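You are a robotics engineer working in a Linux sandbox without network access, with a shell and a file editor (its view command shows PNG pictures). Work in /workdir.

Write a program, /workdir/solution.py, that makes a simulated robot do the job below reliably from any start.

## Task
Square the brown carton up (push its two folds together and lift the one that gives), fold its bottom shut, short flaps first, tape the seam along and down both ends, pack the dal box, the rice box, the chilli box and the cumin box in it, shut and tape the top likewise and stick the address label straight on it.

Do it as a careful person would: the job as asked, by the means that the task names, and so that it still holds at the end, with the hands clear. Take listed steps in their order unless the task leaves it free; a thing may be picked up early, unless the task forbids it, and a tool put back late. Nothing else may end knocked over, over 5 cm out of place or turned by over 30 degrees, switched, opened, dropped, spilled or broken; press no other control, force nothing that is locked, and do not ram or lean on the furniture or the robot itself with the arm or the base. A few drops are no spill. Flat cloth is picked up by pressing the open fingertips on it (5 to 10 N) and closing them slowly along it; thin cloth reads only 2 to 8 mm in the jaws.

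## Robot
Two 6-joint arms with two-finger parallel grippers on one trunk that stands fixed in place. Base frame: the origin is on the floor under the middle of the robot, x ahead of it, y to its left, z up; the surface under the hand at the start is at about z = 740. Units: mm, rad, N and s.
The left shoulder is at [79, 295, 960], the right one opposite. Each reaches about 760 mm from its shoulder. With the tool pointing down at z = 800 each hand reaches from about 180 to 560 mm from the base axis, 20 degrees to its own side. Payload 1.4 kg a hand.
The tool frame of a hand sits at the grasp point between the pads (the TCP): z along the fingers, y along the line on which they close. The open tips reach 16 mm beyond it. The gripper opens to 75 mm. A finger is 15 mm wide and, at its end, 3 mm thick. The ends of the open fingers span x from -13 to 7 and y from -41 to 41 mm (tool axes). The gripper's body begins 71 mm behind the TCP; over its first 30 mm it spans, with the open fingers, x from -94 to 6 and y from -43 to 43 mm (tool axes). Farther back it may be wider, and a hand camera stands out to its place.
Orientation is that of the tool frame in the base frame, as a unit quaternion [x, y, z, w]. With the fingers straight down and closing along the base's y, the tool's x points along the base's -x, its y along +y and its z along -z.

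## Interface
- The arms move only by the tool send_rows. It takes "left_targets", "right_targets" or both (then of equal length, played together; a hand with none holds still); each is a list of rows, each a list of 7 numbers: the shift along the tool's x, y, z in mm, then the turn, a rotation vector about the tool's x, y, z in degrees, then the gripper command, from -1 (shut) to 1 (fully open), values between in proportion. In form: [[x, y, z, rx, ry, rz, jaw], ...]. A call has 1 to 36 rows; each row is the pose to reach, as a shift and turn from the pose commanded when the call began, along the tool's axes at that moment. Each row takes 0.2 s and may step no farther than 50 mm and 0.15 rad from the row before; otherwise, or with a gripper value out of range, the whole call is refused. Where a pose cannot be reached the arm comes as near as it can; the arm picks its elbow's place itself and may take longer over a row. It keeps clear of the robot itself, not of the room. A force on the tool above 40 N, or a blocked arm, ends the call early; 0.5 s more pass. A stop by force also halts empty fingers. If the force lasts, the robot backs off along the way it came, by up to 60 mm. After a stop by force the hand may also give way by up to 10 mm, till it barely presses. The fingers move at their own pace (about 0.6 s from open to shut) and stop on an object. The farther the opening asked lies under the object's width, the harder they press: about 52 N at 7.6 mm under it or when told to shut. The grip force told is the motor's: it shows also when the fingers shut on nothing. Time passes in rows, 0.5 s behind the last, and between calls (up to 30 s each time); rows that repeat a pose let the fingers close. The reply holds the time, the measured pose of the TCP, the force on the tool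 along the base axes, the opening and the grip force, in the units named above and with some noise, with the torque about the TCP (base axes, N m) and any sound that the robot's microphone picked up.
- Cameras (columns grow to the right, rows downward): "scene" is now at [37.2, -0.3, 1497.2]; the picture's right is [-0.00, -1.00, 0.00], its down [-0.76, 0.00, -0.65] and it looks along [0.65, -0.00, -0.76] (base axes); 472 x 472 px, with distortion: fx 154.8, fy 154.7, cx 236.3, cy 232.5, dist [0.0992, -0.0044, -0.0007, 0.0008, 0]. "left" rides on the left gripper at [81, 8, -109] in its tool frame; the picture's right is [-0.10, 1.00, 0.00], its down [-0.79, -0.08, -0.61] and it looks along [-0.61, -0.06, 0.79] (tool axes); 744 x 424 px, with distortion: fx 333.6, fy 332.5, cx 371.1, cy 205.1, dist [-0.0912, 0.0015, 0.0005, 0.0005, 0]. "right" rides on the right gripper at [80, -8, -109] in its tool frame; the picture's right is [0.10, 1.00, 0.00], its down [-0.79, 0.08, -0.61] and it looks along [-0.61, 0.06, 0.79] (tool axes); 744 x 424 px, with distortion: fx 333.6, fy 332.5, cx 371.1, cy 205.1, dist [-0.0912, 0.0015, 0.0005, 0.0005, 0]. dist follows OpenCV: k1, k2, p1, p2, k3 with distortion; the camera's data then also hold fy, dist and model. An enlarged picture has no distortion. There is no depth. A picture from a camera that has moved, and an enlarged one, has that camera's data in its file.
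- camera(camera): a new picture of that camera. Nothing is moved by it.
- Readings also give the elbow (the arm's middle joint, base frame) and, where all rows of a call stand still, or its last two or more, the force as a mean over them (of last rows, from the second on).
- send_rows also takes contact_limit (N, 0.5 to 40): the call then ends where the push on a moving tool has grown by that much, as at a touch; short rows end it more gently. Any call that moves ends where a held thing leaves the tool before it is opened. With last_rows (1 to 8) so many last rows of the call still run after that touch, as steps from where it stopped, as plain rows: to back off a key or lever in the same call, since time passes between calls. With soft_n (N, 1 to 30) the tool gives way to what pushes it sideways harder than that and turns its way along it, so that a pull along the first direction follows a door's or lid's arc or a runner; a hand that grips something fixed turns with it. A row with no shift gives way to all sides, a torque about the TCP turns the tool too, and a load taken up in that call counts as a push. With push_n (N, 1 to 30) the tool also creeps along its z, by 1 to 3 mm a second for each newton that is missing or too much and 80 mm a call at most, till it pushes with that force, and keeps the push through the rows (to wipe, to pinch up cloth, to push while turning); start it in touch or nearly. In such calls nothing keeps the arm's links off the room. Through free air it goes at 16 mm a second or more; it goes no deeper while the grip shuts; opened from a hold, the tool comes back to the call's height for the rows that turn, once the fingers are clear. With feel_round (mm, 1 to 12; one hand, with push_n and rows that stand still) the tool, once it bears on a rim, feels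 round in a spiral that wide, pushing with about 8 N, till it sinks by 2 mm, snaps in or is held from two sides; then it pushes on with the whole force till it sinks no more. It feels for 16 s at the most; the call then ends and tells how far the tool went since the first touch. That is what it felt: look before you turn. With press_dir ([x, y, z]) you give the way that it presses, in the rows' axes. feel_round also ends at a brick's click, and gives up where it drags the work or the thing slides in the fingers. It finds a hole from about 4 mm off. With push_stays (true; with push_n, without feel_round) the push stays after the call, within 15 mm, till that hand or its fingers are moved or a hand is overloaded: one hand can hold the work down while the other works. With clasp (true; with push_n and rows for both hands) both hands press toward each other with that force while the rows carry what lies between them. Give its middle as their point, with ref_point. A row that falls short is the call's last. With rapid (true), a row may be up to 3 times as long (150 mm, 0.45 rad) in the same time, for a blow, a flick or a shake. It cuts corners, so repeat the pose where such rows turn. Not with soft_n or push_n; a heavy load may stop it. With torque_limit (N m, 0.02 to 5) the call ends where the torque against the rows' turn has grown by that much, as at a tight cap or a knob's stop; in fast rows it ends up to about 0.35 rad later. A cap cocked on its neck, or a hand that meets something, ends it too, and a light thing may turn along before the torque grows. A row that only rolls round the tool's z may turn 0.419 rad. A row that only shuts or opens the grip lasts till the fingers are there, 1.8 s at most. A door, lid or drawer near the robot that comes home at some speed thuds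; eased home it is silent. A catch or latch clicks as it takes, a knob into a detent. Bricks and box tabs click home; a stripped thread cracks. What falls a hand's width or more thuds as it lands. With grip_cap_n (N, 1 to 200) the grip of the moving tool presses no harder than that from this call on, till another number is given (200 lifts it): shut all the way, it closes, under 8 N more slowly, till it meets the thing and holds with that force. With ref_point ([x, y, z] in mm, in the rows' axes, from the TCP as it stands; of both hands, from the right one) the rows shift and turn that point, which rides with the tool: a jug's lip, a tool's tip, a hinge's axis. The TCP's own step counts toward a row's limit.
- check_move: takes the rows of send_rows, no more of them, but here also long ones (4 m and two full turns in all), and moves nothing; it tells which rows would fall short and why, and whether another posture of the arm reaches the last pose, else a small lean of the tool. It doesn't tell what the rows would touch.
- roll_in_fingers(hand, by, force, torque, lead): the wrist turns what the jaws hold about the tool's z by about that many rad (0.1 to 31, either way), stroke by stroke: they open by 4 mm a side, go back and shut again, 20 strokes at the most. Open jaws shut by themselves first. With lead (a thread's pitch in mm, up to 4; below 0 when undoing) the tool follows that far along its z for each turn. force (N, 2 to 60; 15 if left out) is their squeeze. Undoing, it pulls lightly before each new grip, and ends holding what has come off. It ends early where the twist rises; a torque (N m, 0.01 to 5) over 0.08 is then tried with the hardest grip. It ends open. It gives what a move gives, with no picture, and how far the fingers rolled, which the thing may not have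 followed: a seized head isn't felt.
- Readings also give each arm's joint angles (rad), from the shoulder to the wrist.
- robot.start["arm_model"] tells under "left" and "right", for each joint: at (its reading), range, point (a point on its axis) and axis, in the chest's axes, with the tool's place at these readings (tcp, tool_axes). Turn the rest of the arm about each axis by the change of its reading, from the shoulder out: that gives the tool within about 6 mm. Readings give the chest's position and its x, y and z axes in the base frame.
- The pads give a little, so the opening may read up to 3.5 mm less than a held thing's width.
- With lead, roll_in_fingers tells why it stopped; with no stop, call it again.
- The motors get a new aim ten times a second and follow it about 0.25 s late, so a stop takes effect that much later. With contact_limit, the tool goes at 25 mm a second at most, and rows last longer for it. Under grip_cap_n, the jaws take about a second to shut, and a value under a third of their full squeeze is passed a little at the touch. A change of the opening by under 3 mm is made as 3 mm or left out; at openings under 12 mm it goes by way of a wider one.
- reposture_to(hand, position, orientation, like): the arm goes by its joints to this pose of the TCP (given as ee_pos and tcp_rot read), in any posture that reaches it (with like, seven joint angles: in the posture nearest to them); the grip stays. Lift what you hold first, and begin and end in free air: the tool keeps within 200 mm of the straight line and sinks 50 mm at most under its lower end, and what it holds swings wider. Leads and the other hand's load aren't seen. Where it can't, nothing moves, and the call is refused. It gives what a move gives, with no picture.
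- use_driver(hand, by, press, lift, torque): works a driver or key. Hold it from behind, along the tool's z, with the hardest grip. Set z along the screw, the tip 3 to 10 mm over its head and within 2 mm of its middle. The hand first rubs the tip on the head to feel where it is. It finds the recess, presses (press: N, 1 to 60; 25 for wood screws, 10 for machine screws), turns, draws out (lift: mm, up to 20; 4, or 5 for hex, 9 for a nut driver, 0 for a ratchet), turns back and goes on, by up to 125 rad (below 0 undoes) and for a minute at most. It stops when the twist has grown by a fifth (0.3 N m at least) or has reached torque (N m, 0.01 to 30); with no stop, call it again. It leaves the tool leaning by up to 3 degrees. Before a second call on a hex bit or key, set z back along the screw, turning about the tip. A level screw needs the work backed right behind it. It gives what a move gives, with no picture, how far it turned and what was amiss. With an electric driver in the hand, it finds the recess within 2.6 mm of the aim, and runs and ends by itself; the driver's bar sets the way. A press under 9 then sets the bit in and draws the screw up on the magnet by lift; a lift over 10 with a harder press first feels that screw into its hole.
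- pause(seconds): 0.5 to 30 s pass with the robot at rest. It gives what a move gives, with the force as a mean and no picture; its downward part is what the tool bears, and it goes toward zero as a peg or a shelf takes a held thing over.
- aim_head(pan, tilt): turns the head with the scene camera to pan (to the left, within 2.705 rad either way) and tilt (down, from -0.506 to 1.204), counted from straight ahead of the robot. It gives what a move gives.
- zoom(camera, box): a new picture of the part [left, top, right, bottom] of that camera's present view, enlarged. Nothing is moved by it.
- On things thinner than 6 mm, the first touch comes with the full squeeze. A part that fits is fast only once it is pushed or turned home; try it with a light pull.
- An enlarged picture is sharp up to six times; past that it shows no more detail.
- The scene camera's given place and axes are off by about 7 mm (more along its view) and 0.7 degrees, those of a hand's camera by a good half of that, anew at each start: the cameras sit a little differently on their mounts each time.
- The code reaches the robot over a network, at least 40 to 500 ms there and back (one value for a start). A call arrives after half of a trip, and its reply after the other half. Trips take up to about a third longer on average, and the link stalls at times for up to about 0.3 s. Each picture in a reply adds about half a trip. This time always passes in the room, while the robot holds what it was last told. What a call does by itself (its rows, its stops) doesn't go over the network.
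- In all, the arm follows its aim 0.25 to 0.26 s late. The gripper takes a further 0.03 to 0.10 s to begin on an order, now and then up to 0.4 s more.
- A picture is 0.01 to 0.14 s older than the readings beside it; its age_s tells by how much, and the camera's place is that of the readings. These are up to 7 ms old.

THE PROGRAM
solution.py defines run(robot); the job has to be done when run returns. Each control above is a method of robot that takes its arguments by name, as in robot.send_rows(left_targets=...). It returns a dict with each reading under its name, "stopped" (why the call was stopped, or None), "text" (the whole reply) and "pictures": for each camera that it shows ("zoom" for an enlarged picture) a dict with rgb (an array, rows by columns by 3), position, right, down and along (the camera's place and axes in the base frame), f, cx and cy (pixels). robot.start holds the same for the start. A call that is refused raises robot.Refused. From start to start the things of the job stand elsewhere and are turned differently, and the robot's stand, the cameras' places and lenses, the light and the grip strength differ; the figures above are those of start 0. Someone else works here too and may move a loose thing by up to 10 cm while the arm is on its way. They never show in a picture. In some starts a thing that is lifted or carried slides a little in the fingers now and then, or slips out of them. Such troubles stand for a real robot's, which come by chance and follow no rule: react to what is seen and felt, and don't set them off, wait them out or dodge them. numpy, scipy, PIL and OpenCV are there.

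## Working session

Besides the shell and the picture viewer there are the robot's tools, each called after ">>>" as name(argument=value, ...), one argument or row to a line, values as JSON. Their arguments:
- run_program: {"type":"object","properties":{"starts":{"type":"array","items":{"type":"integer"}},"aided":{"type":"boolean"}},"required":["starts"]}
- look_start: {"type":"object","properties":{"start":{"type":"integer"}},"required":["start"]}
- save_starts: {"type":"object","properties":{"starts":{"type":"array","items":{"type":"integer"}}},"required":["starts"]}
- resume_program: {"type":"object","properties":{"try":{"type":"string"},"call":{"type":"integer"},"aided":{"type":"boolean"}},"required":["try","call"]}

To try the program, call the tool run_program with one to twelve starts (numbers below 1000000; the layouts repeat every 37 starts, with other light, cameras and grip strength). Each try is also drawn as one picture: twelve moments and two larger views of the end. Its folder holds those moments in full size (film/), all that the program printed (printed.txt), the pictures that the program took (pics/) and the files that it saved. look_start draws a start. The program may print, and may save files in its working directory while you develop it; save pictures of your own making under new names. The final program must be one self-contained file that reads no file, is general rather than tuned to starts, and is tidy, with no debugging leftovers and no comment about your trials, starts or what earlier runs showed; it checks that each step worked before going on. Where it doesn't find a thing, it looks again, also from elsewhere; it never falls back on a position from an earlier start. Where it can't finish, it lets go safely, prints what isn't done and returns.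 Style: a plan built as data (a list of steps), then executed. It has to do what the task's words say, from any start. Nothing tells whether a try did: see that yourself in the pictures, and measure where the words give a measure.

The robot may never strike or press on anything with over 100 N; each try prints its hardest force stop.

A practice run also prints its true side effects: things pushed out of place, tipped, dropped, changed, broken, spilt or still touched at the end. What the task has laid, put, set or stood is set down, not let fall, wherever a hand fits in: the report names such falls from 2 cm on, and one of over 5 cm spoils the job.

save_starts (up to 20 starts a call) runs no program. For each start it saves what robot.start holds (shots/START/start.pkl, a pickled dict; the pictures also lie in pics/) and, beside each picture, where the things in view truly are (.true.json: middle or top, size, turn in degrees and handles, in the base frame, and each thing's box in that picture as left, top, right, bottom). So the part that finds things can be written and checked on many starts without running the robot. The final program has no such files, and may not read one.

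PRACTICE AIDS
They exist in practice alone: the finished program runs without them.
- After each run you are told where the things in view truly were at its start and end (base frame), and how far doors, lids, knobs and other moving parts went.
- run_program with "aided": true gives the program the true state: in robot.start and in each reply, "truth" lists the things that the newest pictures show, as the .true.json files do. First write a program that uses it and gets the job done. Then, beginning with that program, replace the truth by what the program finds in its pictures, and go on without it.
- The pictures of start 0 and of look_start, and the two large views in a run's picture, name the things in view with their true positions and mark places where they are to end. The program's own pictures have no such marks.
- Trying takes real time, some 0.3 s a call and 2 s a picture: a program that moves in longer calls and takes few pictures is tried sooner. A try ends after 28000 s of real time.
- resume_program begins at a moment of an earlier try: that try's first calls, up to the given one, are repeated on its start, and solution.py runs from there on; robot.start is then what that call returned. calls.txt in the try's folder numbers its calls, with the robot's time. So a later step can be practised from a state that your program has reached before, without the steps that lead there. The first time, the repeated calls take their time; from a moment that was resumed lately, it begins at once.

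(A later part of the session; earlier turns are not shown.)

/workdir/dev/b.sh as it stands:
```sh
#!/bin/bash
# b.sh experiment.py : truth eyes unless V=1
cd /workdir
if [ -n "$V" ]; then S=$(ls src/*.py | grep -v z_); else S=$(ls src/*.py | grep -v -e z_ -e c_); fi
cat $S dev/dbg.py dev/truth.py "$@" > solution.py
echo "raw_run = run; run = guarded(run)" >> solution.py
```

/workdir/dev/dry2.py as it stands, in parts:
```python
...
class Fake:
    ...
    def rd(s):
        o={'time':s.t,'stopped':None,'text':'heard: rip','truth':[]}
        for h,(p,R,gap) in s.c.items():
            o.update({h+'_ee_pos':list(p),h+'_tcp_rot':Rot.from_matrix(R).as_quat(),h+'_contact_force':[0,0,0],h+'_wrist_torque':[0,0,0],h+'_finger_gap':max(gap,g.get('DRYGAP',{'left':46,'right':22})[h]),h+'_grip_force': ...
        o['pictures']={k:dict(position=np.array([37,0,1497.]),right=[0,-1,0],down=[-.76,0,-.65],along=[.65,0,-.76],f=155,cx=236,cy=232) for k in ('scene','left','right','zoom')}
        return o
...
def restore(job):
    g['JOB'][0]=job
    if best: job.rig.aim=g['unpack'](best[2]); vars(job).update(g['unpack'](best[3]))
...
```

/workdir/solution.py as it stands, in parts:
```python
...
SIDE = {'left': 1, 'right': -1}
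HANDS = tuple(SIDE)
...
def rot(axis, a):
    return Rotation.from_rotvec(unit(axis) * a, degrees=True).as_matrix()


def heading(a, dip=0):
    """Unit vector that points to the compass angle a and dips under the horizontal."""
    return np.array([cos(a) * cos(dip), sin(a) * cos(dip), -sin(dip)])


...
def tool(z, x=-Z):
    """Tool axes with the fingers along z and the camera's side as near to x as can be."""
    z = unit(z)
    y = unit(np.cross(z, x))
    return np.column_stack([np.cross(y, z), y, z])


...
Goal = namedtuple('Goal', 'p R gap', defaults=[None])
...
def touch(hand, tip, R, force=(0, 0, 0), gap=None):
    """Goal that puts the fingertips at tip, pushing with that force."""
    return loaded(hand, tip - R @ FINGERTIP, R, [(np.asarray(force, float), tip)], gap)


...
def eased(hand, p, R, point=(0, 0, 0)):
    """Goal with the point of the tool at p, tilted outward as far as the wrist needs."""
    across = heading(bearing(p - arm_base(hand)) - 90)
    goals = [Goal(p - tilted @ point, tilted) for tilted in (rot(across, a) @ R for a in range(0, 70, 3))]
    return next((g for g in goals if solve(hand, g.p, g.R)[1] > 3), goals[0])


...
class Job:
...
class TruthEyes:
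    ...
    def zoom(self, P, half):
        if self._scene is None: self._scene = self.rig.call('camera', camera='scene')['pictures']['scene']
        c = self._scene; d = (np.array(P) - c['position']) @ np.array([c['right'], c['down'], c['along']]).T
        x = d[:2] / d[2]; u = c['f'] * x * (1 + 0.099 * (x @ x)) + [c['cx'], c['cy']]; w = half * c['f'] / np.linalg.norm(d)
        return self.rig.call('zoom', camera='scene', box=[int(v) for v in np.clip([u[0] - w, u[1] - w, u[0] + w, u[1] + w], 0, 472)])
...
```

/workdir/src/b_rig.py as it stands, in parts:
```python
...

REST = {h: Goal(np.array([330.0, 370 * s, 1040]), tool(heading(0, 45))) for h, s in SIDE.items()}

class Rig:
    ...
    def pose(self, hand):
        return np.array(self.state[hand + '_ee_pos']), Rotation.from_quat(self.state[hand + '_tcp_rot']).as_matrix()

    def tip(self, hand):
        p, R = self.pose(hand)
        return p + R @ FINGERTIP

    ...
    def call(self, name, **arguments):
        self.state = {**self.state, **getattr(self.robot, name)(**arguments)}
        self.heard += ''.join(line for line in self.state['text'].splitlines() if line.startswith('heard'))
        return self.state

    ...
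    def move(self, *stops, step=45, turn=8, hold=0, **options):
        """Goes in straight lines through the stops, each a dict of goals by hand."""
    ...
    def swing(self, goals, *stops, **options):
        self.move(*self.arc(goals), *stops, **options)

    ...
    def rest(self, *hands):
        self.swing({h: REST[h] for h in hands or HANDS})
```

```bash
cd /workdir; python3 - <<'EOF'
s=open('src/b_rig.py').read()
s=s.replace("REST = {h: Goal(np.array([330.0, 370 * s, 1040]), tool(heading(0, 45))) for h, s in SIDE.items()}","REST = {h: Goal(np.array([270.0, 560 * s, 1040]), tool(heading(50 * s, 50))) for h, s in SIDE.items()}")
open('src/b_rig.py','w').write(s)
EOF
cat > dev/x3.py <<'EOF'
def run(robot):
    job = Job(robot); restore(job); rig = job.rig; eyes = TruthEyes(rig); out = []
    def keep(tag, r): out.append((tag, r['pictures'].get('zoom' if tag != 'scene' else 'scene'), r.get('truth'), {h: rig.pose(h) for h in HANDS}))
    rig.call('aim_head', pan=0, tilt=0.95)
    rig.move({h: eased(h, rig.pose(h)[0] + 40 * Z, rig.pose(h)[1]) for h in HANDS})
    rig.rest(); keep('scene', rig.call('camera', camera='scene'))
    th = {t['name']: t for t in rig.state['truth']}
    keep('left', eyes.zoom([470, 280, 770], 330)); keep('right', eyes.zoom([500, -380, 770], 330))
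    keep('flat', eyes.zoom(np.array(th['brown carton inside']['top']) + [44, -80, -80], 300))
    for n, half in (('red tape gun', 200), ('address label', 120), ('dal box', 110), ('rice box', 110), ('chilli box', 110), ('cumin box', 110)):
        if n in th: keep(n, eyes.zoom(th[n]['centre'], half))
    for x, y, z, aim, dip, roll in ((450, 110, 890, 70, 20, 0), (400, 130, 890, 65, 15, 70), (420, 120, 890, 65, 15, -70), (480, 90, 860, 50, 55, 0), (380, 250, 860, 20, 50, 50), (560, 260, 880, 10, 35, -50), (340, 70, 900, 70, 35, 0)):
        goals = {}
        for h, s in SIDE.items():
            axis = heading(-s * aim, dip); goals[h] = touch(h, np.array([x, s * y, z]), rot(axis, s * roll) @ tool(axis), gap=0)
        rig.swing(goals, hold=3)
        for h in HANDS: keep('tip ' + h, eyes.zoom(rig.tip(h), 70))
    pickle.dump(out, open('survey.pkl', 'wb'))
EOF
dev/b.sh dev/x3.py; sed -i "s/'text':'heard: rip','truth':\[\]/'text':'heard: rip','truth':g.get('DRYTRUTH',[])/" dev/dry2.py; echo "DRYTRUTH=[{'name':'brown carton inside','top':[400,0,828],'yaw':-90}]" >> solution.py; python3 dev/dry2.py
```

```text
dry ok 32 s 9 calls
```

>>> run_program(
  starts=[0,3,7,13,17,20,24,29],
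  aided=true,
)

```text
start 0: the program ran to its end; ended at 37 s after 35 calls; force stops 0; side effects: none; picture: runs/054_start0/film.png
truly, at the start (base frame, mm): dal box middle [422.0, 170.0, 773.0], turned 120.0 degrees; brown carton inside top [420.0, -44.0, 828.0], turned -83.0 degrees; rice box middle [521.0, 297.0, 773.0], turned 52.0 degrees; chilli box middle [383.0, 316.0, 770.0], turned 91.0 degrees; cumin box middle [666.0, 181.0, 770.0], turned -6.0 degrees; address label middle [777.0, -377.0, 815.0], turned -111.0 degrees; brown carton front bottom flap middle [371.0, -51.0, 742.0], turned to 0.0 degrees (shut 90.0, open 0.0); brown carton left bottom flap middle [371.0, -15.0, 749.0], turned to 0.0 degrees (shut 90.0, open 0.0); brown carton back bottom flap middle [393.0, -219.0, 752.0], turned to 0.0 degrees (shut 90.0, open 0.0); brown carton left wall middle [460.0, -4.0, 749.0], turned to 2.0 degrees (shut 90.0, open 0.0); brown carton back wall middle [486.0, -207.0, 752.0], turned to 178.0 degrees (shut 90.0, open 0.0); brown carton front top flap middle [557.0, -27.0, 742.0], turned to 0.0 degrees (shut 90.0, open 0.0); brown carton left top flap middle [549.0, 7.0, 749.0], turned to 0.0 degrees (shut 90.0, open 0.0); brown carton back top flap middle [579.0, -196.0, 752.0], turned to 0.0 degrees (shut 90.0, open 0.0)
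truly, at the end (base frame, mm): brown carton middle [464.0, -39.0, 742.0], turned -83.0 degrees; dal box middle [422.0, 170.0, 773.0], turned 120.0 degrees; brown carton inside top [420.0, -44.0, 828.0], turned -83.0 degrees; rice box middle [521.0, 297.0, 773.0], turned 52.0 degrees; chilli box middle [381.0, 315.0, 770.0], turned 92.0 degrees; cumin box middle [666.0, 181.0, 770.0], turned -6.0 degrees; address label middle [777.0, -377.0, 815.0], turned -111.0 degrees; brown carton front bottom flap middle [371.0, -51.0, 742.0], turned to 0.0 degrees (shut 90.0, open 0.0); brown carton left bottom flap middle [371.0, -15.0, 749.0], turned to 0.0 degrees (shut 90.0, open 0.0); brown carton back bottom flap middle [393.0, -219.0, 752.0], turned to 0.0 degrees (shut 90.0, open 0.0); brown carton left wall middle [460.0, -4.0, 749.0], turned to 2.0 degrees (shut 90.0, open 0.0); brown carton back wall middle [486.0, -207.0, 752.0], turned to 178.0 degrees (shut 90.0, open 0.0); brown carton left top flap middle [549.0, 7.0, 749.0], turned to 0.0 degrees (shut 90.0, open 0.0); brown carton front top flap middle [557.0, -27.0, 742.0], turned to 0.0 degrees (shut 90.0, open 0.0); brown carton back top flap middle [579.0, -196.0, 752.0], turned to 0.0 degrees (shut 90.0, open 0.0)
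truly, parts that move: brown carton front bottom flap turns from 90 (shut) to 0 (open) degrees: 0 at the start, 0 to 0 on the way, 0 at the end; brown carton left bottom flap turns from 90 (shut) to 0 (open) degrees: 0 at the start, 0 to 0 on the way, 0 at the end; brown carton back bottom flap turns from 90 (shut) to 0 (open) degrees: 0 at the start, 0 to 0 on the way, 0 at the end; brown carton left wall turns from 90 (shut) to 0 (open) degrees: 2 at the start, 2 to 2 on the way, 2 at the end; brown carton back wall turns from 90 (shut) to 0 (open) degrees: 178 at the start, 178 to 178 on the way, 178 at the end; brown carton front top flap turns from 90 (shut) to 0 (open) degrees: 0 at the start, 0 to 0 on the way, 0 at the end; brown carton left top flap turns from 90 (shut) to 0 (open) degrees: 0 at the start, 0 to 0 on the way, 0 at the end; brown carton back top flap turns from 90 (shut) to 0 (open) degrees: 0 at the start, 0 to 0 on the way, 0 at the end

start 3: the program ran to its end; ended at 40 s after 35 calls; force stops 0; side effects: none; picture: runs/054_start3/film.png
truly, at the start (base frame, mm): dal box middle [305.0, 189.0, 773.0], turned -86.0 degrees; brown carton inside top [407.0, -42.0, 828.0], turned -100.0 degrees; rice box middle [339.0, 346.0, 773.0], turned -19.0 degrees; chilli box middle [411.0, 143.0, 770.0], turned 146.0 degrees; cumin box middle [564.0, 138.0, 770.0], turned -87.0 degrees; address label middle [615.0, -417.0, 815.0], turned -117.0 degrees; brown carton back bottom flap middle [329.0, -201.0, 752.0], turned to 0.0 degrees (shut 90.0, open 0.0); brown carton front bottom flap middle [358.0, -34.0, 742.0], turned to 0.0 degrees (shut 90.0, open 0.0); brown carton left bottom flap middle [368.0, 0.0, 749.0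], turned to 0.0 degrees (shut 90.0, open 0.0); brown carton back wall middle [422.0, -217.0, 752.0], turned to 178.0 degrees (shut 90.0, open 0.0); brown carton left wall middle [457.0, -15.0, 749.0], turned to 2.0 degrees (shut 90.0, open 0.0); brown carton back top flap middle [514.0, -233.0, 752.0], turned to 0.0 degrees (shut 90.0, open 0.0); brown carton front top flap middle [543.0, -66.0, 742.0], turned to 0.0 degrees (shut 90.0, open 0.0); brown carton left top flap middle [545.0, -31.0, 749.0], turned to 0.0 degrees (shut 90.0, open 0.0)
truly, at the end (base frame, mm): brown carton middle [451.0, -50.0, 742.0], turned -100.0 degrees; dal box middle [305.0, 189.0, 773.0], turned -86.0 degrees; brown carton inside top [407.0, -42.0, 828.0], turned -100.0 degrees; rice box middle [339.0, 346.0, 773.0], turned -19.0 degrees; chilli box middle [411.0, 143.0, 770.0], turned 146.0 degrees; cumin box middle [564.0, 138.0, 770.0], turned -87.0 degrees; address label middle [615.0, -417.0, 815.0], turned -117.0 degrees; brown carton front bottom flap middle [358.0, -34.0, 742.0], turned to 0.0 degrees (shut 90.0, open 0.0); brown carton left bottom flap middle [368.0, 0.0, 749.0], turned to 0.0 degrees (shut 90.0, open 0.0); brown carton back bottom flap middle [329.0, -201.0, 752.0], turned to 0.0 degrees (shut 90.0, open 0.0); brown carton left wall middle [457.0, -15.0, 749.0], turned to 2.0 degrees (shut 90.0, open 0.0); brown carton back wall middle [422.0, -217.0, 752.0], turned to 178.0 degrees (shut 90.0, open 0.0); brown carton front top flap middle [543.0, -66.0, 742.0], turned to 0.0 degrees (shut 90.0, open 0.0); brown carton left top flap middle [545.0, -31.0, 749.0], turned to 0.0 degrees (shut 90.0, open 0.0); brown carton back top flap middle [514.0,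 -233.0, 752.0], turned to 0.0 degrees (shut 90.0, open 0.0); leaflet middle [768.0, -110.0, 873.0], turned -90.0 degrees
truly, parts that move: brown carton back bottom flap turns from 90 (shut) to 0 (open) degrees: 0 at the start, 0 to 0 on the way, 0 at the end; brown carton front bottom flap turns from 90 (shut) to 0 (open) degrees: 0 at the start, 0 to 0 on the way, 0 at the end; brown carton left bottom flap turns from 90 (shut) to 0 (open) degrees: 0 at the start, 0 to 0 on the way, 0 at the end; brown carton back wall turns from 90 (shut) to 0 (open) degrees: 178 at the start, 178 to 178 on the way, 178 at the end; brown carton left wall turns from 90 (shut) to 0 (open) degrees: 2 at the start, 2 to 2 on the way, 2 at the end; brown carton back top flap turns from 90 (shut) to 0 (open) degrees: 0 at the start, 0 to 0 on the way, 0 at the end; brown carton front top flap turns from 90 (shut) to 0 (open) degrees: 0 at the start, 0 to 0 on the way, 0 at the end; brown carton left top flap turns from 90 (shut) to 0 (open) degrees: 0 at the start, 0 to 0 on the way, 0 at the end

start 7: the program ran to its end; ended at 36 s after 35 calls; force stops 0; side effects: none; picture: runs/054_start7/film.png
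truly, at the start (base frame, mm): dal box middle [325.0, 212.0, 773.0], turned 136.0 degrees; brown carton inside top [411.0, -1.0, 828.0], turned -85.0 degrees; rice box middle [560.0, 304.0, 773.0], turned 102.0 degrees; chilli box middle [635.0, 34.0, 770.0], turned -93.0 degrees; cumin box middle [468.0, 210.0, 770.0], turned 0.0 degrees; address label middle [659.0, -411.0, 815.0], turned -89.0 degrees; brown carton back bottom flap middle [378.0, -175.0, 752.0], turned to 0.0 degrees (shut 90.0, open 0.0); brown carton front bottom flap middle [362.0, -6.0, 742.0], turned to 0.0 degrees (shut 90.0, open 0.0); brown carton back wall middle [471.0, -166.0, 752.0], turned to 178.0 degrees (shut 90.0, open 0.0); brown carton left bottom flap middle [362.0, 30.0, 749.0], turned to 0.0 degrees (shut 90.0, open 0.0); brown carton left wall middle [452.0, 38.0, 749.0], turned to 2.0 degrees (shut 90.0, open 0.0); brown carton back top flap middle [565.0, -157.0, 752.0], turned to 0.0 degrees (shut 90.0, open 0.0); brown carton front top flap middle [549.0, 12.0, 742.0], turned to 0.0 degrees (shut 90.0, open 0.0); brown carton left top flap middle [541.0, 47.0, 749.0], turned to 0.0 degrees (shut 90.0, open 0.0); red tape gun middle [436.0, -494.0, 769.0], turned 12.0 degrees
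truly, at the end (base frame, mm): brown carton middle [455.0, 3.0, 742.0], turned -85.0 degrees; dal box middle [325.0, 212.0, 773.0], turned 136.0 degrees; brown carton inside top [411.0, -1.0, 828.0], turned -85.0 degrees; rice box middle [560.0, 304.0, 773.0], turned 102.0 degrees; chilli box middle [635.0, 34.0, 770.0], turned -93.0 degrees; cumin box middle [468.0, 210.0, 770.0], turned 0.0 degrees; address label middle [659.0, -411.0, 815.0], turned -89.0 degrees; brown carton left bottom flap middle [362.0, 30.0, 749.0], turned to 0.0 degrees (shut 90.0, open 0.0); brown carton back bottom flap middle [378.0, -175.0, 752.0], turned to 0.0 degrees (shut 90.0, open 0.0); brown carton front bottom flap middle [362.0, -6.0, 742.0], turned to 0.0 degrees (shut 90.0, open 0.0); brown carton left wall middle [452.0, 38.0, 749.0], turned to 2.0 degrees (shut 90.0, open 0.0); brown carton back wall middle [471.0, -166.0, 752.0], turned to 178.0 degrees (shut 90.0, open 0.0); brown carton left top flap middle [541.0, 47.0, 749.0], turned to 0.0 degrees (shut 90.0, open 0.0); brown carton back top flap middle [565.0, -157.0, 752.0], turned to 0.0 degrees (shut 90.0, open 0.0); brown carton front top flap middle [549.0, 12.0, 742.0], turned to 0.0 degrees (shut 90.0, open 0.0); red tape gun middle [436.0, -494.0, 769.0], turned 12.0 degrees
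truly, parts that move: brown carton back bottom flap turns from 90 (shut) to 0 (open) degrees: 0 at the start, 0 to 0 on the way, 0 at the end; brown carton front bottom flap turns from 90 (shut) to 0 (open) degrees: 0 at the start, 0 to 0 on the way, 0 at the end; brown carton back wall turns from 90 (shut) to 0 (open) degrees: 178 at the start, 178 to 178 on the way, 178 at the end; brown carton left bottom flap turns from 90 (shut) to 0 (open) degrees: 0 at the start, 0 to 0 on the way, 0 at the end; brown carton left wall turns from 90 (shut) to 0 (open) degrees: 2 at the start, 2 to 2 on the way, 2 at the end; brown carton back top flap turns from 90 (shut) to 0 (open) degrees: 0 at the start, 0 to 0 on the way, 0 at the end; brown carton front top flap turns from 90 (shut) to 0 (open) degrees: 0 at the start, 0 to 0 on the way, 0 at the end; brown carton left top flap turns from 90 (shut) to 0 (open) degrees: 0 at the start, 0 to 0 on the way, 0 at the end

start 13: the program ran to its end; ended at 39 s after 35 calls; force stops 0; side effects: none; picture: runs/054_start13/film.png
truly, at the start (base frame, mm): brown carton middle [325.0, -120.0, 742.0], turned -84.0 degrees; dal box middle [245.0, 145.0, 773.0], turned -52.0 degrees; brown carton inside top [281.0, -124.0, 828.0], turned -84.0 degrees; rice box middle [417.0, 166.0, 773.0], turned -124.0 degrees; chilli box middle [527.0, 24.0, 770.0], turned -130.0 degrees; cumin box middle [512.0, 305.0, 770.0], turned -153.0 degrees; address label middle [612.0, -475.0, 815.0], turned -94.0 degrees; brown carton back wall middle [343.0, -288.0, 752.0], turned to 178.0 degrees (shut 90.0, open 0.0); brown carton back bottom flap middle [250.0, -299.0, 752.0], turned to 0.0 degrees (shut 90.0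, open 0.0); brown carton back top flap middle [437.0, -278.0, 752.0], turned to 0.0 degrees (shut 90.0, open 0.0); brown carton left wall middle [321.0, -85.0, 749.0], turned to 2.0 degrees (shut 90.0, open 0.0); brown carton front bottom flap middle [232.0, -130.0, 742.0], turned to 0.0 degrees (shut 90.0, open 0.0); brown carton front top flap middle [418.0, -109.0, 742.0], turned to 0.0 degrees (shut 90.0, open 0.0); brown carton left bottom flap middle [232.0, -94.0, 749.0], turned to 0.0 degrees (shut 90.0, open 0.0); brown carton left top flap middle [411.0, -75.0, 749.0], turned to 0.0 degrees (shut 90.0, open 0.0); red tape gun middle [383.0, -585.0, 769.0], turned 3.0 degrees
truly, at the end (base frame, mm): brown carton middle [325.0, -120.0, 742.0], turned -84.0 degrees; dal box middle [245.0, 145.0, 773.0], turned -52.0 degrees; brown carton inside top [281.0, -124.0, 828.0], turned -84.0 degrees; rice box middle [417.0, 166.0, 773.0], turned -124.0 degrees; chilli box middle [527.0, 24.0, 770.0], turned -130.0 degrees; cumin box middle [512.0, 305.0, 770.0], turned -153.0 degrees; address label middle [612.0, -475.0, 815.0], turned -94.0 degrees; brown carton left wall middle [321.0, -85.0, 749.0], turned to 2.0 degrees (shut 90.0, open 0.0); brown carton left top flap middle [411.0, -75.0, 749.0], turned to 0.0 degrees (shut 90.0, open 0.0); brown carton front top flap middle [418.0, -109.0, 742.0], turned to 0.0 degrees (shut 90.0, open 0.0); brown carton left bottom flap middle [232.0, -94.0, 749.0], turned to 0.0 degrees (shut 90.0, open 0.0); brown carton front bottom flap middle [232.0, -130.0, 742.0], turned to 0.0 degrees (shut 90.0, open 0.0); brown carton back wall middle [343.0, -288.0, 752.0], turned to 178.0 degrees (shut 90.0, open 0.0); brown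 carton back top flap middle [437.0, -278.0, 752.0], turned to 0.0 degrees (shut 90.0, open 0.0); brown carton back bottom flap middle [250.0, -299.0, 752.0], turned to 0.0 degrees (shut 90.0, open 0.0); leaflet middle [750.0, -141.0, 873.0], turned -87.0 degrees
truly, parts that move: brown carton back wall turns from 90 (shut) to 0 (open) degrees: 178 at the start, 178 to 178 on the way, 178 at the end; brown carton back bottom flap turns from 90 (shut) to 0 (open) degrees: 0 at the start, 0 to 0 on the way, 0 at the end; brown carton back top flap turns from 90 (shut) to 0 (open) degrees: 0 at the start, 0 to 0 on the way, 0 at the end; brown carton left wall turns from 90 (shut) to 0 (open) degrees: 2 at the start, 2 to 2 on the way, 2 at the end; brown carton front bottom flap turns from 90 (shut) to 0 (open) degrees: 0 at the start, 0 to 0 on the way, 0 at the end; brown carton front top flap turns from 90 (shut) to 0 (open) degrees: 0 at the start, 0 to 0 on the way, 0 at the end; brown carton left bottom flap turns from 90 (shut) to 0 (open) degrees: 0 at the start, 0 to 0 on the way, 0 at the end; brown carton left top flap turns from 90 (shut) to 0 (open) degrees: 0 at the start, 0 to 0 on the way, 0 at the end

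start 17: the program ran to its end; ended at 44 s after 35 calls; force stops 0; side effects: none; picture: runs/054_start17/film.png
truly, at the start (base frame, mm): dal box middle [352.0, 357.0, 773.0], turned 149.0 degrees; brown carton inside top [457.0, 147.0, 828.0], turned -117.0 degrees; rice box middle [372.0, 510.0, 773.0], turned 170.0 degrees; chilli box middle [477.0, 361.0, 770.0], turned 113.0 degrees; cumin box middle [631.0, 359.0, 770.0], turned -28.0 degrees; address label middle [674.0, -233.0, 815.0], turned -88.0 degrees; brown carton back bottom flap middle [336.0, 18.0, 752.0], turned to 0.0 degrees (shut 90.0, open 0.0); brown carton right bottom flap middle [323.0, -15.0, 745.0], turned to -0.0 degrees (shut 90.0, open 0.0); brown carton back wall middle [419.0, -25.0, 752.0], turned to 178.0 degrees (shut 90.0, open 0.0); brown carton front bottom flap middle [413.0, 169.0, 742.0], turned to 0.0 degrees (shut 90.0, open 0.0); brown carton back top flap middle [503.0, -67.0, 752.0], turned to 0.0 degrees (shut 90.0, open 0.0); brown carton left bottom flap middle [433.0, 199.0, 749.0], turned to 0.0 degrees (shut 90.0, open 0.0); brown carton left wall middle [513.0, 158.0, 749.0], turned to 2.0 degrees (shut 90.0, open 0.0); brown carton front top flap middle [580.0, 84.0, 742.0], turned to 0.0 degrees (shut 90.0, open 0.0); brown carton left top flap middle [593.0, 117.0, 749.0], turned to 0.0 degrees (shut 90.0, open 0.0)
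truly, at the end (base frame, mm): dal box middle [352.0, 357.0, 773.0], turned 149.0 degrees; brown carton inside top [457.0, 147.0, 828.0], turned -117.0 degrees; rice box middle [372.0, 510.0, 773.0], turned 170.0 degrees; chilli box middle [477.0, 361.0, 770.0], turned 113.0 degrees; cumin box middle [631.0, 359.0, 770.0], turned -28.0 degrees; address label middle [674.0, -233.0, 815.0], turned -88.0 degrees; brown carton back bottom flap middle [336.0, 18.0, 752.0], turned to 0.0 degrees (shut 90.0, open 0.0); brown carton right wall middle [403.0, -56.0, 745.0], turned to 2.0 degrees (shut 90.0, open 0.0); brown carton right bottom flap middle [323.0, -15.0, 745.0], turned to -0.0 degrees (shut 90.0, open 0.0); brown carton back wall middle [419.0, -25.0, 752.0], turned to 178.0 degrees (shut 90.0, open 0.0); brown carton front bottom flap middle [413.0, 169.0, 742.0], turned to 0.0 degrees (shut 90.0, open 0.0); brown carton left bottom flap middle [433.0, 199.0, 749.0], turned to 0.0 degrees (shut 90.0, open 0.0); brown carton back top flap middle [503.0, -67.0, 752.0], turned to 0.0 degrees (shut 90.0, open 0.0); brown carton left wall middle [513.0, 158.0, 749.0], turned to 2.0 degrees (shut 90.0, open 0.0); brown carton left top flap middle [593.0, 117.0, 749.0], turned to 0.0 degrees (shut 90.0, open 0.0); red tape gun middle [463.0, -353.0, 769.0], turned -2.0 degrees
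truly, parts that move: brown carton back bottom flap turns from 90 (shut) to 0 (open) degrees: 0 at the start, 0 to 0 on the way, 0 at the end; brown carton right bottom flap turns from 90 (shut) to 0 (open) degrees: -0 at the start, -0 to -0 on the way, -0 at the end; brown carton back wall turns from 90 (shut) to 0 (open) degrees: 178 at the start, 178 to 178 on the way, 178 at the end; brown carton front bottom flap turns from 90 (shut) to 0 (open) degrees: 0 at the start, 0 to 0 on the way, 0 at the end; brown carton back top flap turns from 90 (shut) to 0 (open) degrees: 0 at the start, 0 to 0 on the way, 0 at the end; brown carton left bottom flap turns from 90 (shut) to 0 (open) degrees: 0 at the start, 0 to 0 on the way, 0 at the end; brown carton left wall turns from 90 (shut) to 0 (open) degrees: 2 at the start, 2 to 2 on the way, 2 at the end; brown carton front top flap turns from 90 (shut) to 0 (open) degrees: 0 at the start, 0 to 0 on the way, 0 at the end

start 20: the program ran to its end; ended at 43 s after 35 calls; force stops 0; side effects: none; picture: runs/054_start20/film.png
truly, at the start (base frame, mm): dal box middle [292.0, 272.0, 773.0], turned -93.0 degrees; brown carton inside top [385.0, 90.0, 828.0], turned -122.0 degrees; rice box middle [362.0, 409.0, 773.0], turned 165.0 degrees; chilli box middle [222.0, 157.0, 770.0], turned 97.0 degrees; cumin box middle [649.0, 224.0, 770.0], turned 166.0 degrees; address label middle [647.0, -373.0, 815.0], turned -84.0 degrees; brown carton left bottom flap middle [365.0, 144.0, 749.0], turned to 0.0 degrees (shut 90.0, open 0.0); brown carton back bottom flap middle [253.0, -28.0, 752.0], turned to 0.0 degrees (shut 90.0, open 0.0); brown carton front bottom flap middle [343.0, 116.0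, 742.0], turned to 0.0 degrees (shut 90.0, open 0.0); brown carton back wall middle [332.0, -78.0, 752.0], turned to 178.0 degrees (shut 90.0, open 0.0); brown carton left wall middle [441.0, 96.0, 749.0], turned to 2.0 degrees (shut 90.0, open 0.0); brown carton back top flap middle [412.0, -127.0, 752.0], turned to 0.0 degrees (shut 90.0, open 0.0); brown carton left top flap middle [517.0, 48.0, 749.0], turned to 0.0 degrees (shut 90.0, open 0.0); brown carton front top flap middle [502.0, 17.0, 742.0], turned to 0.0 degrees (shut 90.0, open 0.0)
truly, at the end (base frame, mm): dal box middle [291.0, 271.0, 773.0], turned -94.0 degrees; brown carton inside top [385.0, 90.0, 828.0], turned -122.0 degrees; rice box middle [362.0, 409.0, 773.0], turned 165.0 degrees; chilli box middle [222.0, 157.0, 770.0], turned 97.0 degrees; cumin box middle [649.0, 224.0, 770.0], turned 166.0 degrees; address label middle [647.0, -373.0, 815.0], turned -84.0 degrees; brown carton back wall middle [332.0, -78.0, 752.0], turned to 178.0 degrees (shut 90.0, open 0.0); brown carton front bottom flap middle [343.0, 116.0, 742.0], turned to 0.0 degrees (shut 90.0, open 0.0); brown carton left bottom flap middle [365.0, 144.0, 749.0], turned to 0.0 degrees (shut 90.0, open 0.0); brown carton back top flap middle [412.0, -127.0, 752.0], turned to 0.0 degrees (shut 90.0, open 0.0); brown carton back bottom flap middle [253.0, -28.0, 752.0], turned to 0.0 degrees (shut 90.0, open 0.0); brown carton left wall middle [441.0, 96.0, 749.0], turned to 2.0 degrees (shut 90.0, open 0.0); brown carton left top flap middle [517.0, 48.0, 749.0], turned to 0.0 degrees (shut 90.0, open 0.0); brown carton front top flap middle [502.0, 17.0, 742.0], turned to 0.0 degrees (shut 90.0, open 0.0); leaflet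 middle [720.0, -64.0, 873.0], turned -94.0 degrees; red tape gun middle [409.0, -481.0, 769.0], turned -6.0 degrees
truly, parts that move: brown carton left bottom flap turns from 90 (shut) to 0 (open) degrees: 0 at the start, 0 to 0 on the way, 0 at the end; brown carton back bottom flap turns from 90 (shut) to 0 (open) degrees: 0 at the start, 0 to 0 on the way, 0 at the end; brown carton front bottom flap turns from 90 (shut) to 0 (open) degrees: 0 at the start, 0 to 0 on the way, 0 at the end; brown carton back wall turns from 90 (shut) to 0 (open) degrees: 178 at the start, 178 to 178 on the way, 178 at the end; brown carton left wall turns from 90 (shut) to 0 (open) degrees: 2 at the start, 2 to 2 on the way, 2 at the end; brown carton back top flap turns from 90 (shut) to 0 (open) degrees: 0 at the start, 0 to 0 on the way, 0 at the end; brown carton left top flap turns from 90 (shut) to 0 (open) degrees: 0 at the start, 0 to 0 on the way, 0 at the end; brown carton front top flap turns from 90 (shut) to 0 (open) degrees: 0 at the start, 0 to 0 on the way, 0 at the end

start 24: the program ran to its end; ended at 46 s after 35 calls; force stops 0; side effects: none; picture: runs/054_start24/film.png
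truly, at the start (base frame, mm): dal box middle [260.0, 369.0, 773.0], turned 92.0 degrees; brown carton inside top [417.0, 160.0, 828.0], turned -80.0 degrees; rice box middle [361.0, 415.0, 773.0], turned -115.0 degrees; chilli box middle [504.0, 368.0, 770.0], turned -142.0 degrees; cumin box middle [663.0, 381.0, 770.0], turned -92.0 degrees; address label middle [637.0, -240.0, 815.0], turned -106.0 degrees; brown carton back bottom flap middle [397.0, -15.0, 752.0], turned to 0.0 degrees (shut 90.0, open 0.0); brown carton left bottom flap middle [367.0, 187.0, 749.0], turned to 0.0 degrees (shut 90.0, open 0.0); brown carton front bottom flap middle [369.0, 152.0, 742.0], turned to 0.0 degrees (shut 90.0, open 0.0); brown carton back wall middle [490.0, 0.0, 752.0], turned to 178.0 degrees (shut 90.0, open 0.0); brown carton left wall middle [455.0, 202.0, 749.0], turned to 2.0 degrees (shut 90.0, open 0.0); brown carton left top flap middle [544.0, 217.0, 749.0], turned to 0.0 degrees (shut 90.0, open 0.0); brown carton back top flap middle [582.0, 16.0, 752.0], turned to 0.0 degrees (shut 90.0, open 0.0); brown carton front top flap middle [554.0, 183.0, 742.0], turned to 0.0 degrees (shut 90.0, open 0.0); red tape gun middle [393.0, -345.0, 769.0], turned 4.0 degrees
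truly, at the end (base frame, mm): dal box middle [260.0, 369.0, 773.0], turned 92.0 degrees; brown carton inside top [417.0, 160.0, 828.0], turned -80.0 degrees; rice box middle [361.0, 415.0, 773.0], turned -115.0 degrees; chilli box middle [504.0, 368.0, 770.0], turned -142.0 degrees; cumin box middle [663.0, 381.0, 770.0], turned -92.0 degrees; address label middle [637.0, -240.0, 815.0], turned -106.0 degrees; brown carton right bottom flap middle [407.0, -49.0, 745.0], turned to -0.0 degrees (shut 90.0, open 0.0); brown carton back bottom flap middle [397.0, -15.0, 752.0], turned to 0.0 degrees (shut 90.0, open 0.0); brown carton front bottom flap middle [369.0, 152.0, 742.0], turned to 0.0 degrees (shut 90.0, open 0.0); brown carton left bottom flap middle [367.0, 187.0, 749.0], turned to 0.0 degrees (shut 90.0, open 0.0); brown carton right wall middle [495.0, -35.0, 745.0], turned to 2.0 degrees (shut 90.0, open 0.0); brown carton back wall middle [490.0, 0.0, 752.0], turned to 178.0 degrees (shut 90.0, open 0.0); brown carton left wall middle [455.0, 202.0, 749.0], turned to 2.0 degrees (shut 90.0, open 0.0); red tape gun middle [393.0, -345.0, 769.0], turned 4.0 degrees; brown carton left top flap middle [544.0, 217.0, 749.0], turned to 0.0 degrees (shut 90.0, open 0.0); brown carton right top flap middle [584.0, -19.0, 745.0], turned to -0.0 degrees (shut 90.0, open 0.0)
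truly, parts that move: brown carton back bottom flap turns from 90 (shut) to 0 (open) degrees: 0 at the start, 0 to 0 on the way, 0 at the end; brown carton left bottom flap turns from 90 (shut) to 0 (open) degrees: 0 at the start, 0 to 0 on the way, 0 at the end; brown carton front bottom flap turns from 90 (shut) to 0 (open) degrees: 0 at the start, 0 to 0 on the way, 0 at the end; brown carton back wall turns from 90 (shut) to 0 (open) degrees: 178 at the start, 178 to 178 on the way, 178 at the end; brown carton left wall turns from 90 (shut) to 0 (open) degrees: 2 at the start, 2 to 2 on the way, 2 at the end; brown carton left top flap turns from 90 (shut) to 0 (open) degrees: 0 at the start, 0 to 0 on the way, 0 at the end; brown carton back top flap turns from 90 (shut) to 0 (open) degrees: 0 at the start, 0 to 0 on the way, 0 at the end; brown carton front top flap turns from 90 (shut) to 0 (open) degrees: 0 at the start, 0 to 0 on the way, 0 at the end

start 29: the program ran to its end; ended at 36 s after 35 calls; force stops 0; side effects: none; picture: runs/054_start29/film.png
truly, at the start (base frame, mm): brown carton middle [347.0, -82.0, 742.0], turned -78.0 degrees; dal box middle [283.0, 152.0, 773.0], turned 83.0 degrees; brown carton inside top [303.0, -91.0, 828.0], turned -78.0 degrees; rice box middle [444.0, 226.0, 773.0], turned 147.0 degrees; chilli box middle [585.0, -62.0, 770.0], turned 77.0 degrees; cumin box middle [563.0, 324.0, 770.0], turned -123.0 degrees; address label middle [674.0, -425.0, 815.0], turned -106.0 degrees; brown carton left bottom flap middle [252.0, -66.0, 749.0], turned to 0.0 degrees (shut 90.0, open 0.0); brown carton front bottom flap middle [255.0, -101.0, 742.0], turned to 0.0 degrees (shut 90.0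, open 0.0); brown carton left wall middle [339.0, -47.0, 749.0], turned to 2.0 degrees (shut 90.0, open 0.0); brown carton back bottom flap middle [290.0, -267.0, 752.0], turned to 0.0 degrees (shut 90.0, open 0.0); brown carton back wall middle [382.0, -248.0, 752.0], turned to 178.0 degrees (shut 90.0, open 0.0); brown carton left top flap middle [427.0, -29.0, 749.0], turned to 0.0 degrees (shut 90.0, open 0.0); brown carton front top flap middle [439.0, -62.0, 742.0], turned to 0.0 degrees (shut 90.0, open 0.0); brown carton back top flap middle [474.0, -228.0, 752.0], turned to 0.0 degrees (shut 90.0, open 0.0)
truly, at the end (base frame, mm): brown carton middle [347.0, -82.0, 742.0], turned -78.0 degrees; dal box middle [283.0, 152.0, 773.0], turned 83.0 degrees; brown carton inside top [303.0, -91.0, 828.0], turned -78.0 degrees; rice box middle [444.0, 226.0, 773.0], turned 147.0 degrees; chilli box middle [585.0, -62.0, 770.0], turned 77.0 degrees; cumin box middle [563.0, 324.0, 770.0], turned -123.0 degrees; address label middle [674.0, -425.0, 815.0], turned -106.0 degrees; brown carton left wall middle [339.0, -47.0, 749.0], turned to 2.0 degrees (shut 90.0, open 0.0); brown carton left bottom flap middle [252.0, -66.0, 749.0], turned to 0.0 degrees (shut 90.0, open 0.0); brown carton front bottom flap middle [255.0, -101.0, 742.0], turned to 0.0 degrees (shut 90.0, open 0.0); brown carton left top flap middle [427.0, -29.0, 749.0], turned to 0.0 degrees (shut 90.0, open 0.0); brown carton front top flap middle [439.0, -62.0, 742.0], turned to 0.0 degrees (shut 90.0, open 0.0); brown carton back wall middle [382.0, -248.0, 752.0], turned to 178.0 degrees (shut 90.0, open 0.0); brown carton back bottom flap middle [290.0, -267.0, 752.0], turned to 0.0 degrees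 (shut 90.0, open 0.0); brown carton back top flap middle [474.0, -228.0, 752.0], turned to 0.0 degrees (shut 90.0, open 0.0)
truly, parts that move: brown carton left bottom flap turns from 90 (shut) to 0 (open) degrees: 0 at the start, 0 to 0 on the way, 0 at the end; brown carton front bottom flap turns from 90 (shut) to 0 (open) degrees: 0 at the start, 0 to 0 on the way, 0 at the end; brown carton left wall turns from 90 (shut) to 0 (open) degrees: 2 at the start, 2 to 2 on the way, 2 at the end; brown carton back bottom flap turns from 90 (shut) to 0 (open) degrees: 0 at the start, 0 to 0 on the way, 0 at the end; brown carton back wall turns from 90 (shut) to 0 (open) degrees: 178 at the start, 178 to 178 on the way, 178 at the end; brown carton left top flap turns from 90 (shut) to 0 (open) degrees: 0 at the start, 0 to 0 on the way, 0 at the end; brown carton front top flap turns from 90 (shut) to 0 (open) degrees: 0 at the start, 0 to 0 on the way, 0 at the end; brown carton back top flap turns from 90 (shut) to 0 (open) degrees: 0 at the start, 0 to 0 on the way, 0 at the end
```

```bash
cd /workdir; ls runs | tail -8; cat runs/*/dbg.txt 2>/dev/null | tail -0; for d in $(ls -d runs/* | tail -8); do cat $d/dbg.txt 2>/dev/null | head -5; ls $d/survey.pkl; done
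```

```text
054_start0
054_start13
054_start17
054_start20
054_start24
054_start29
054_start3
054_start7
runs/054_start0/survey.pkl
runs/054_start13/survey.pkl
runs/054_start17/survey.pkl
runs/054_start20/survey.pkl
runs/054_start24/survey.pkl
runs/054_start29/survey.pkl
runs/054_start3/survey.pkl
runs/054_start7/survey.pkl
```

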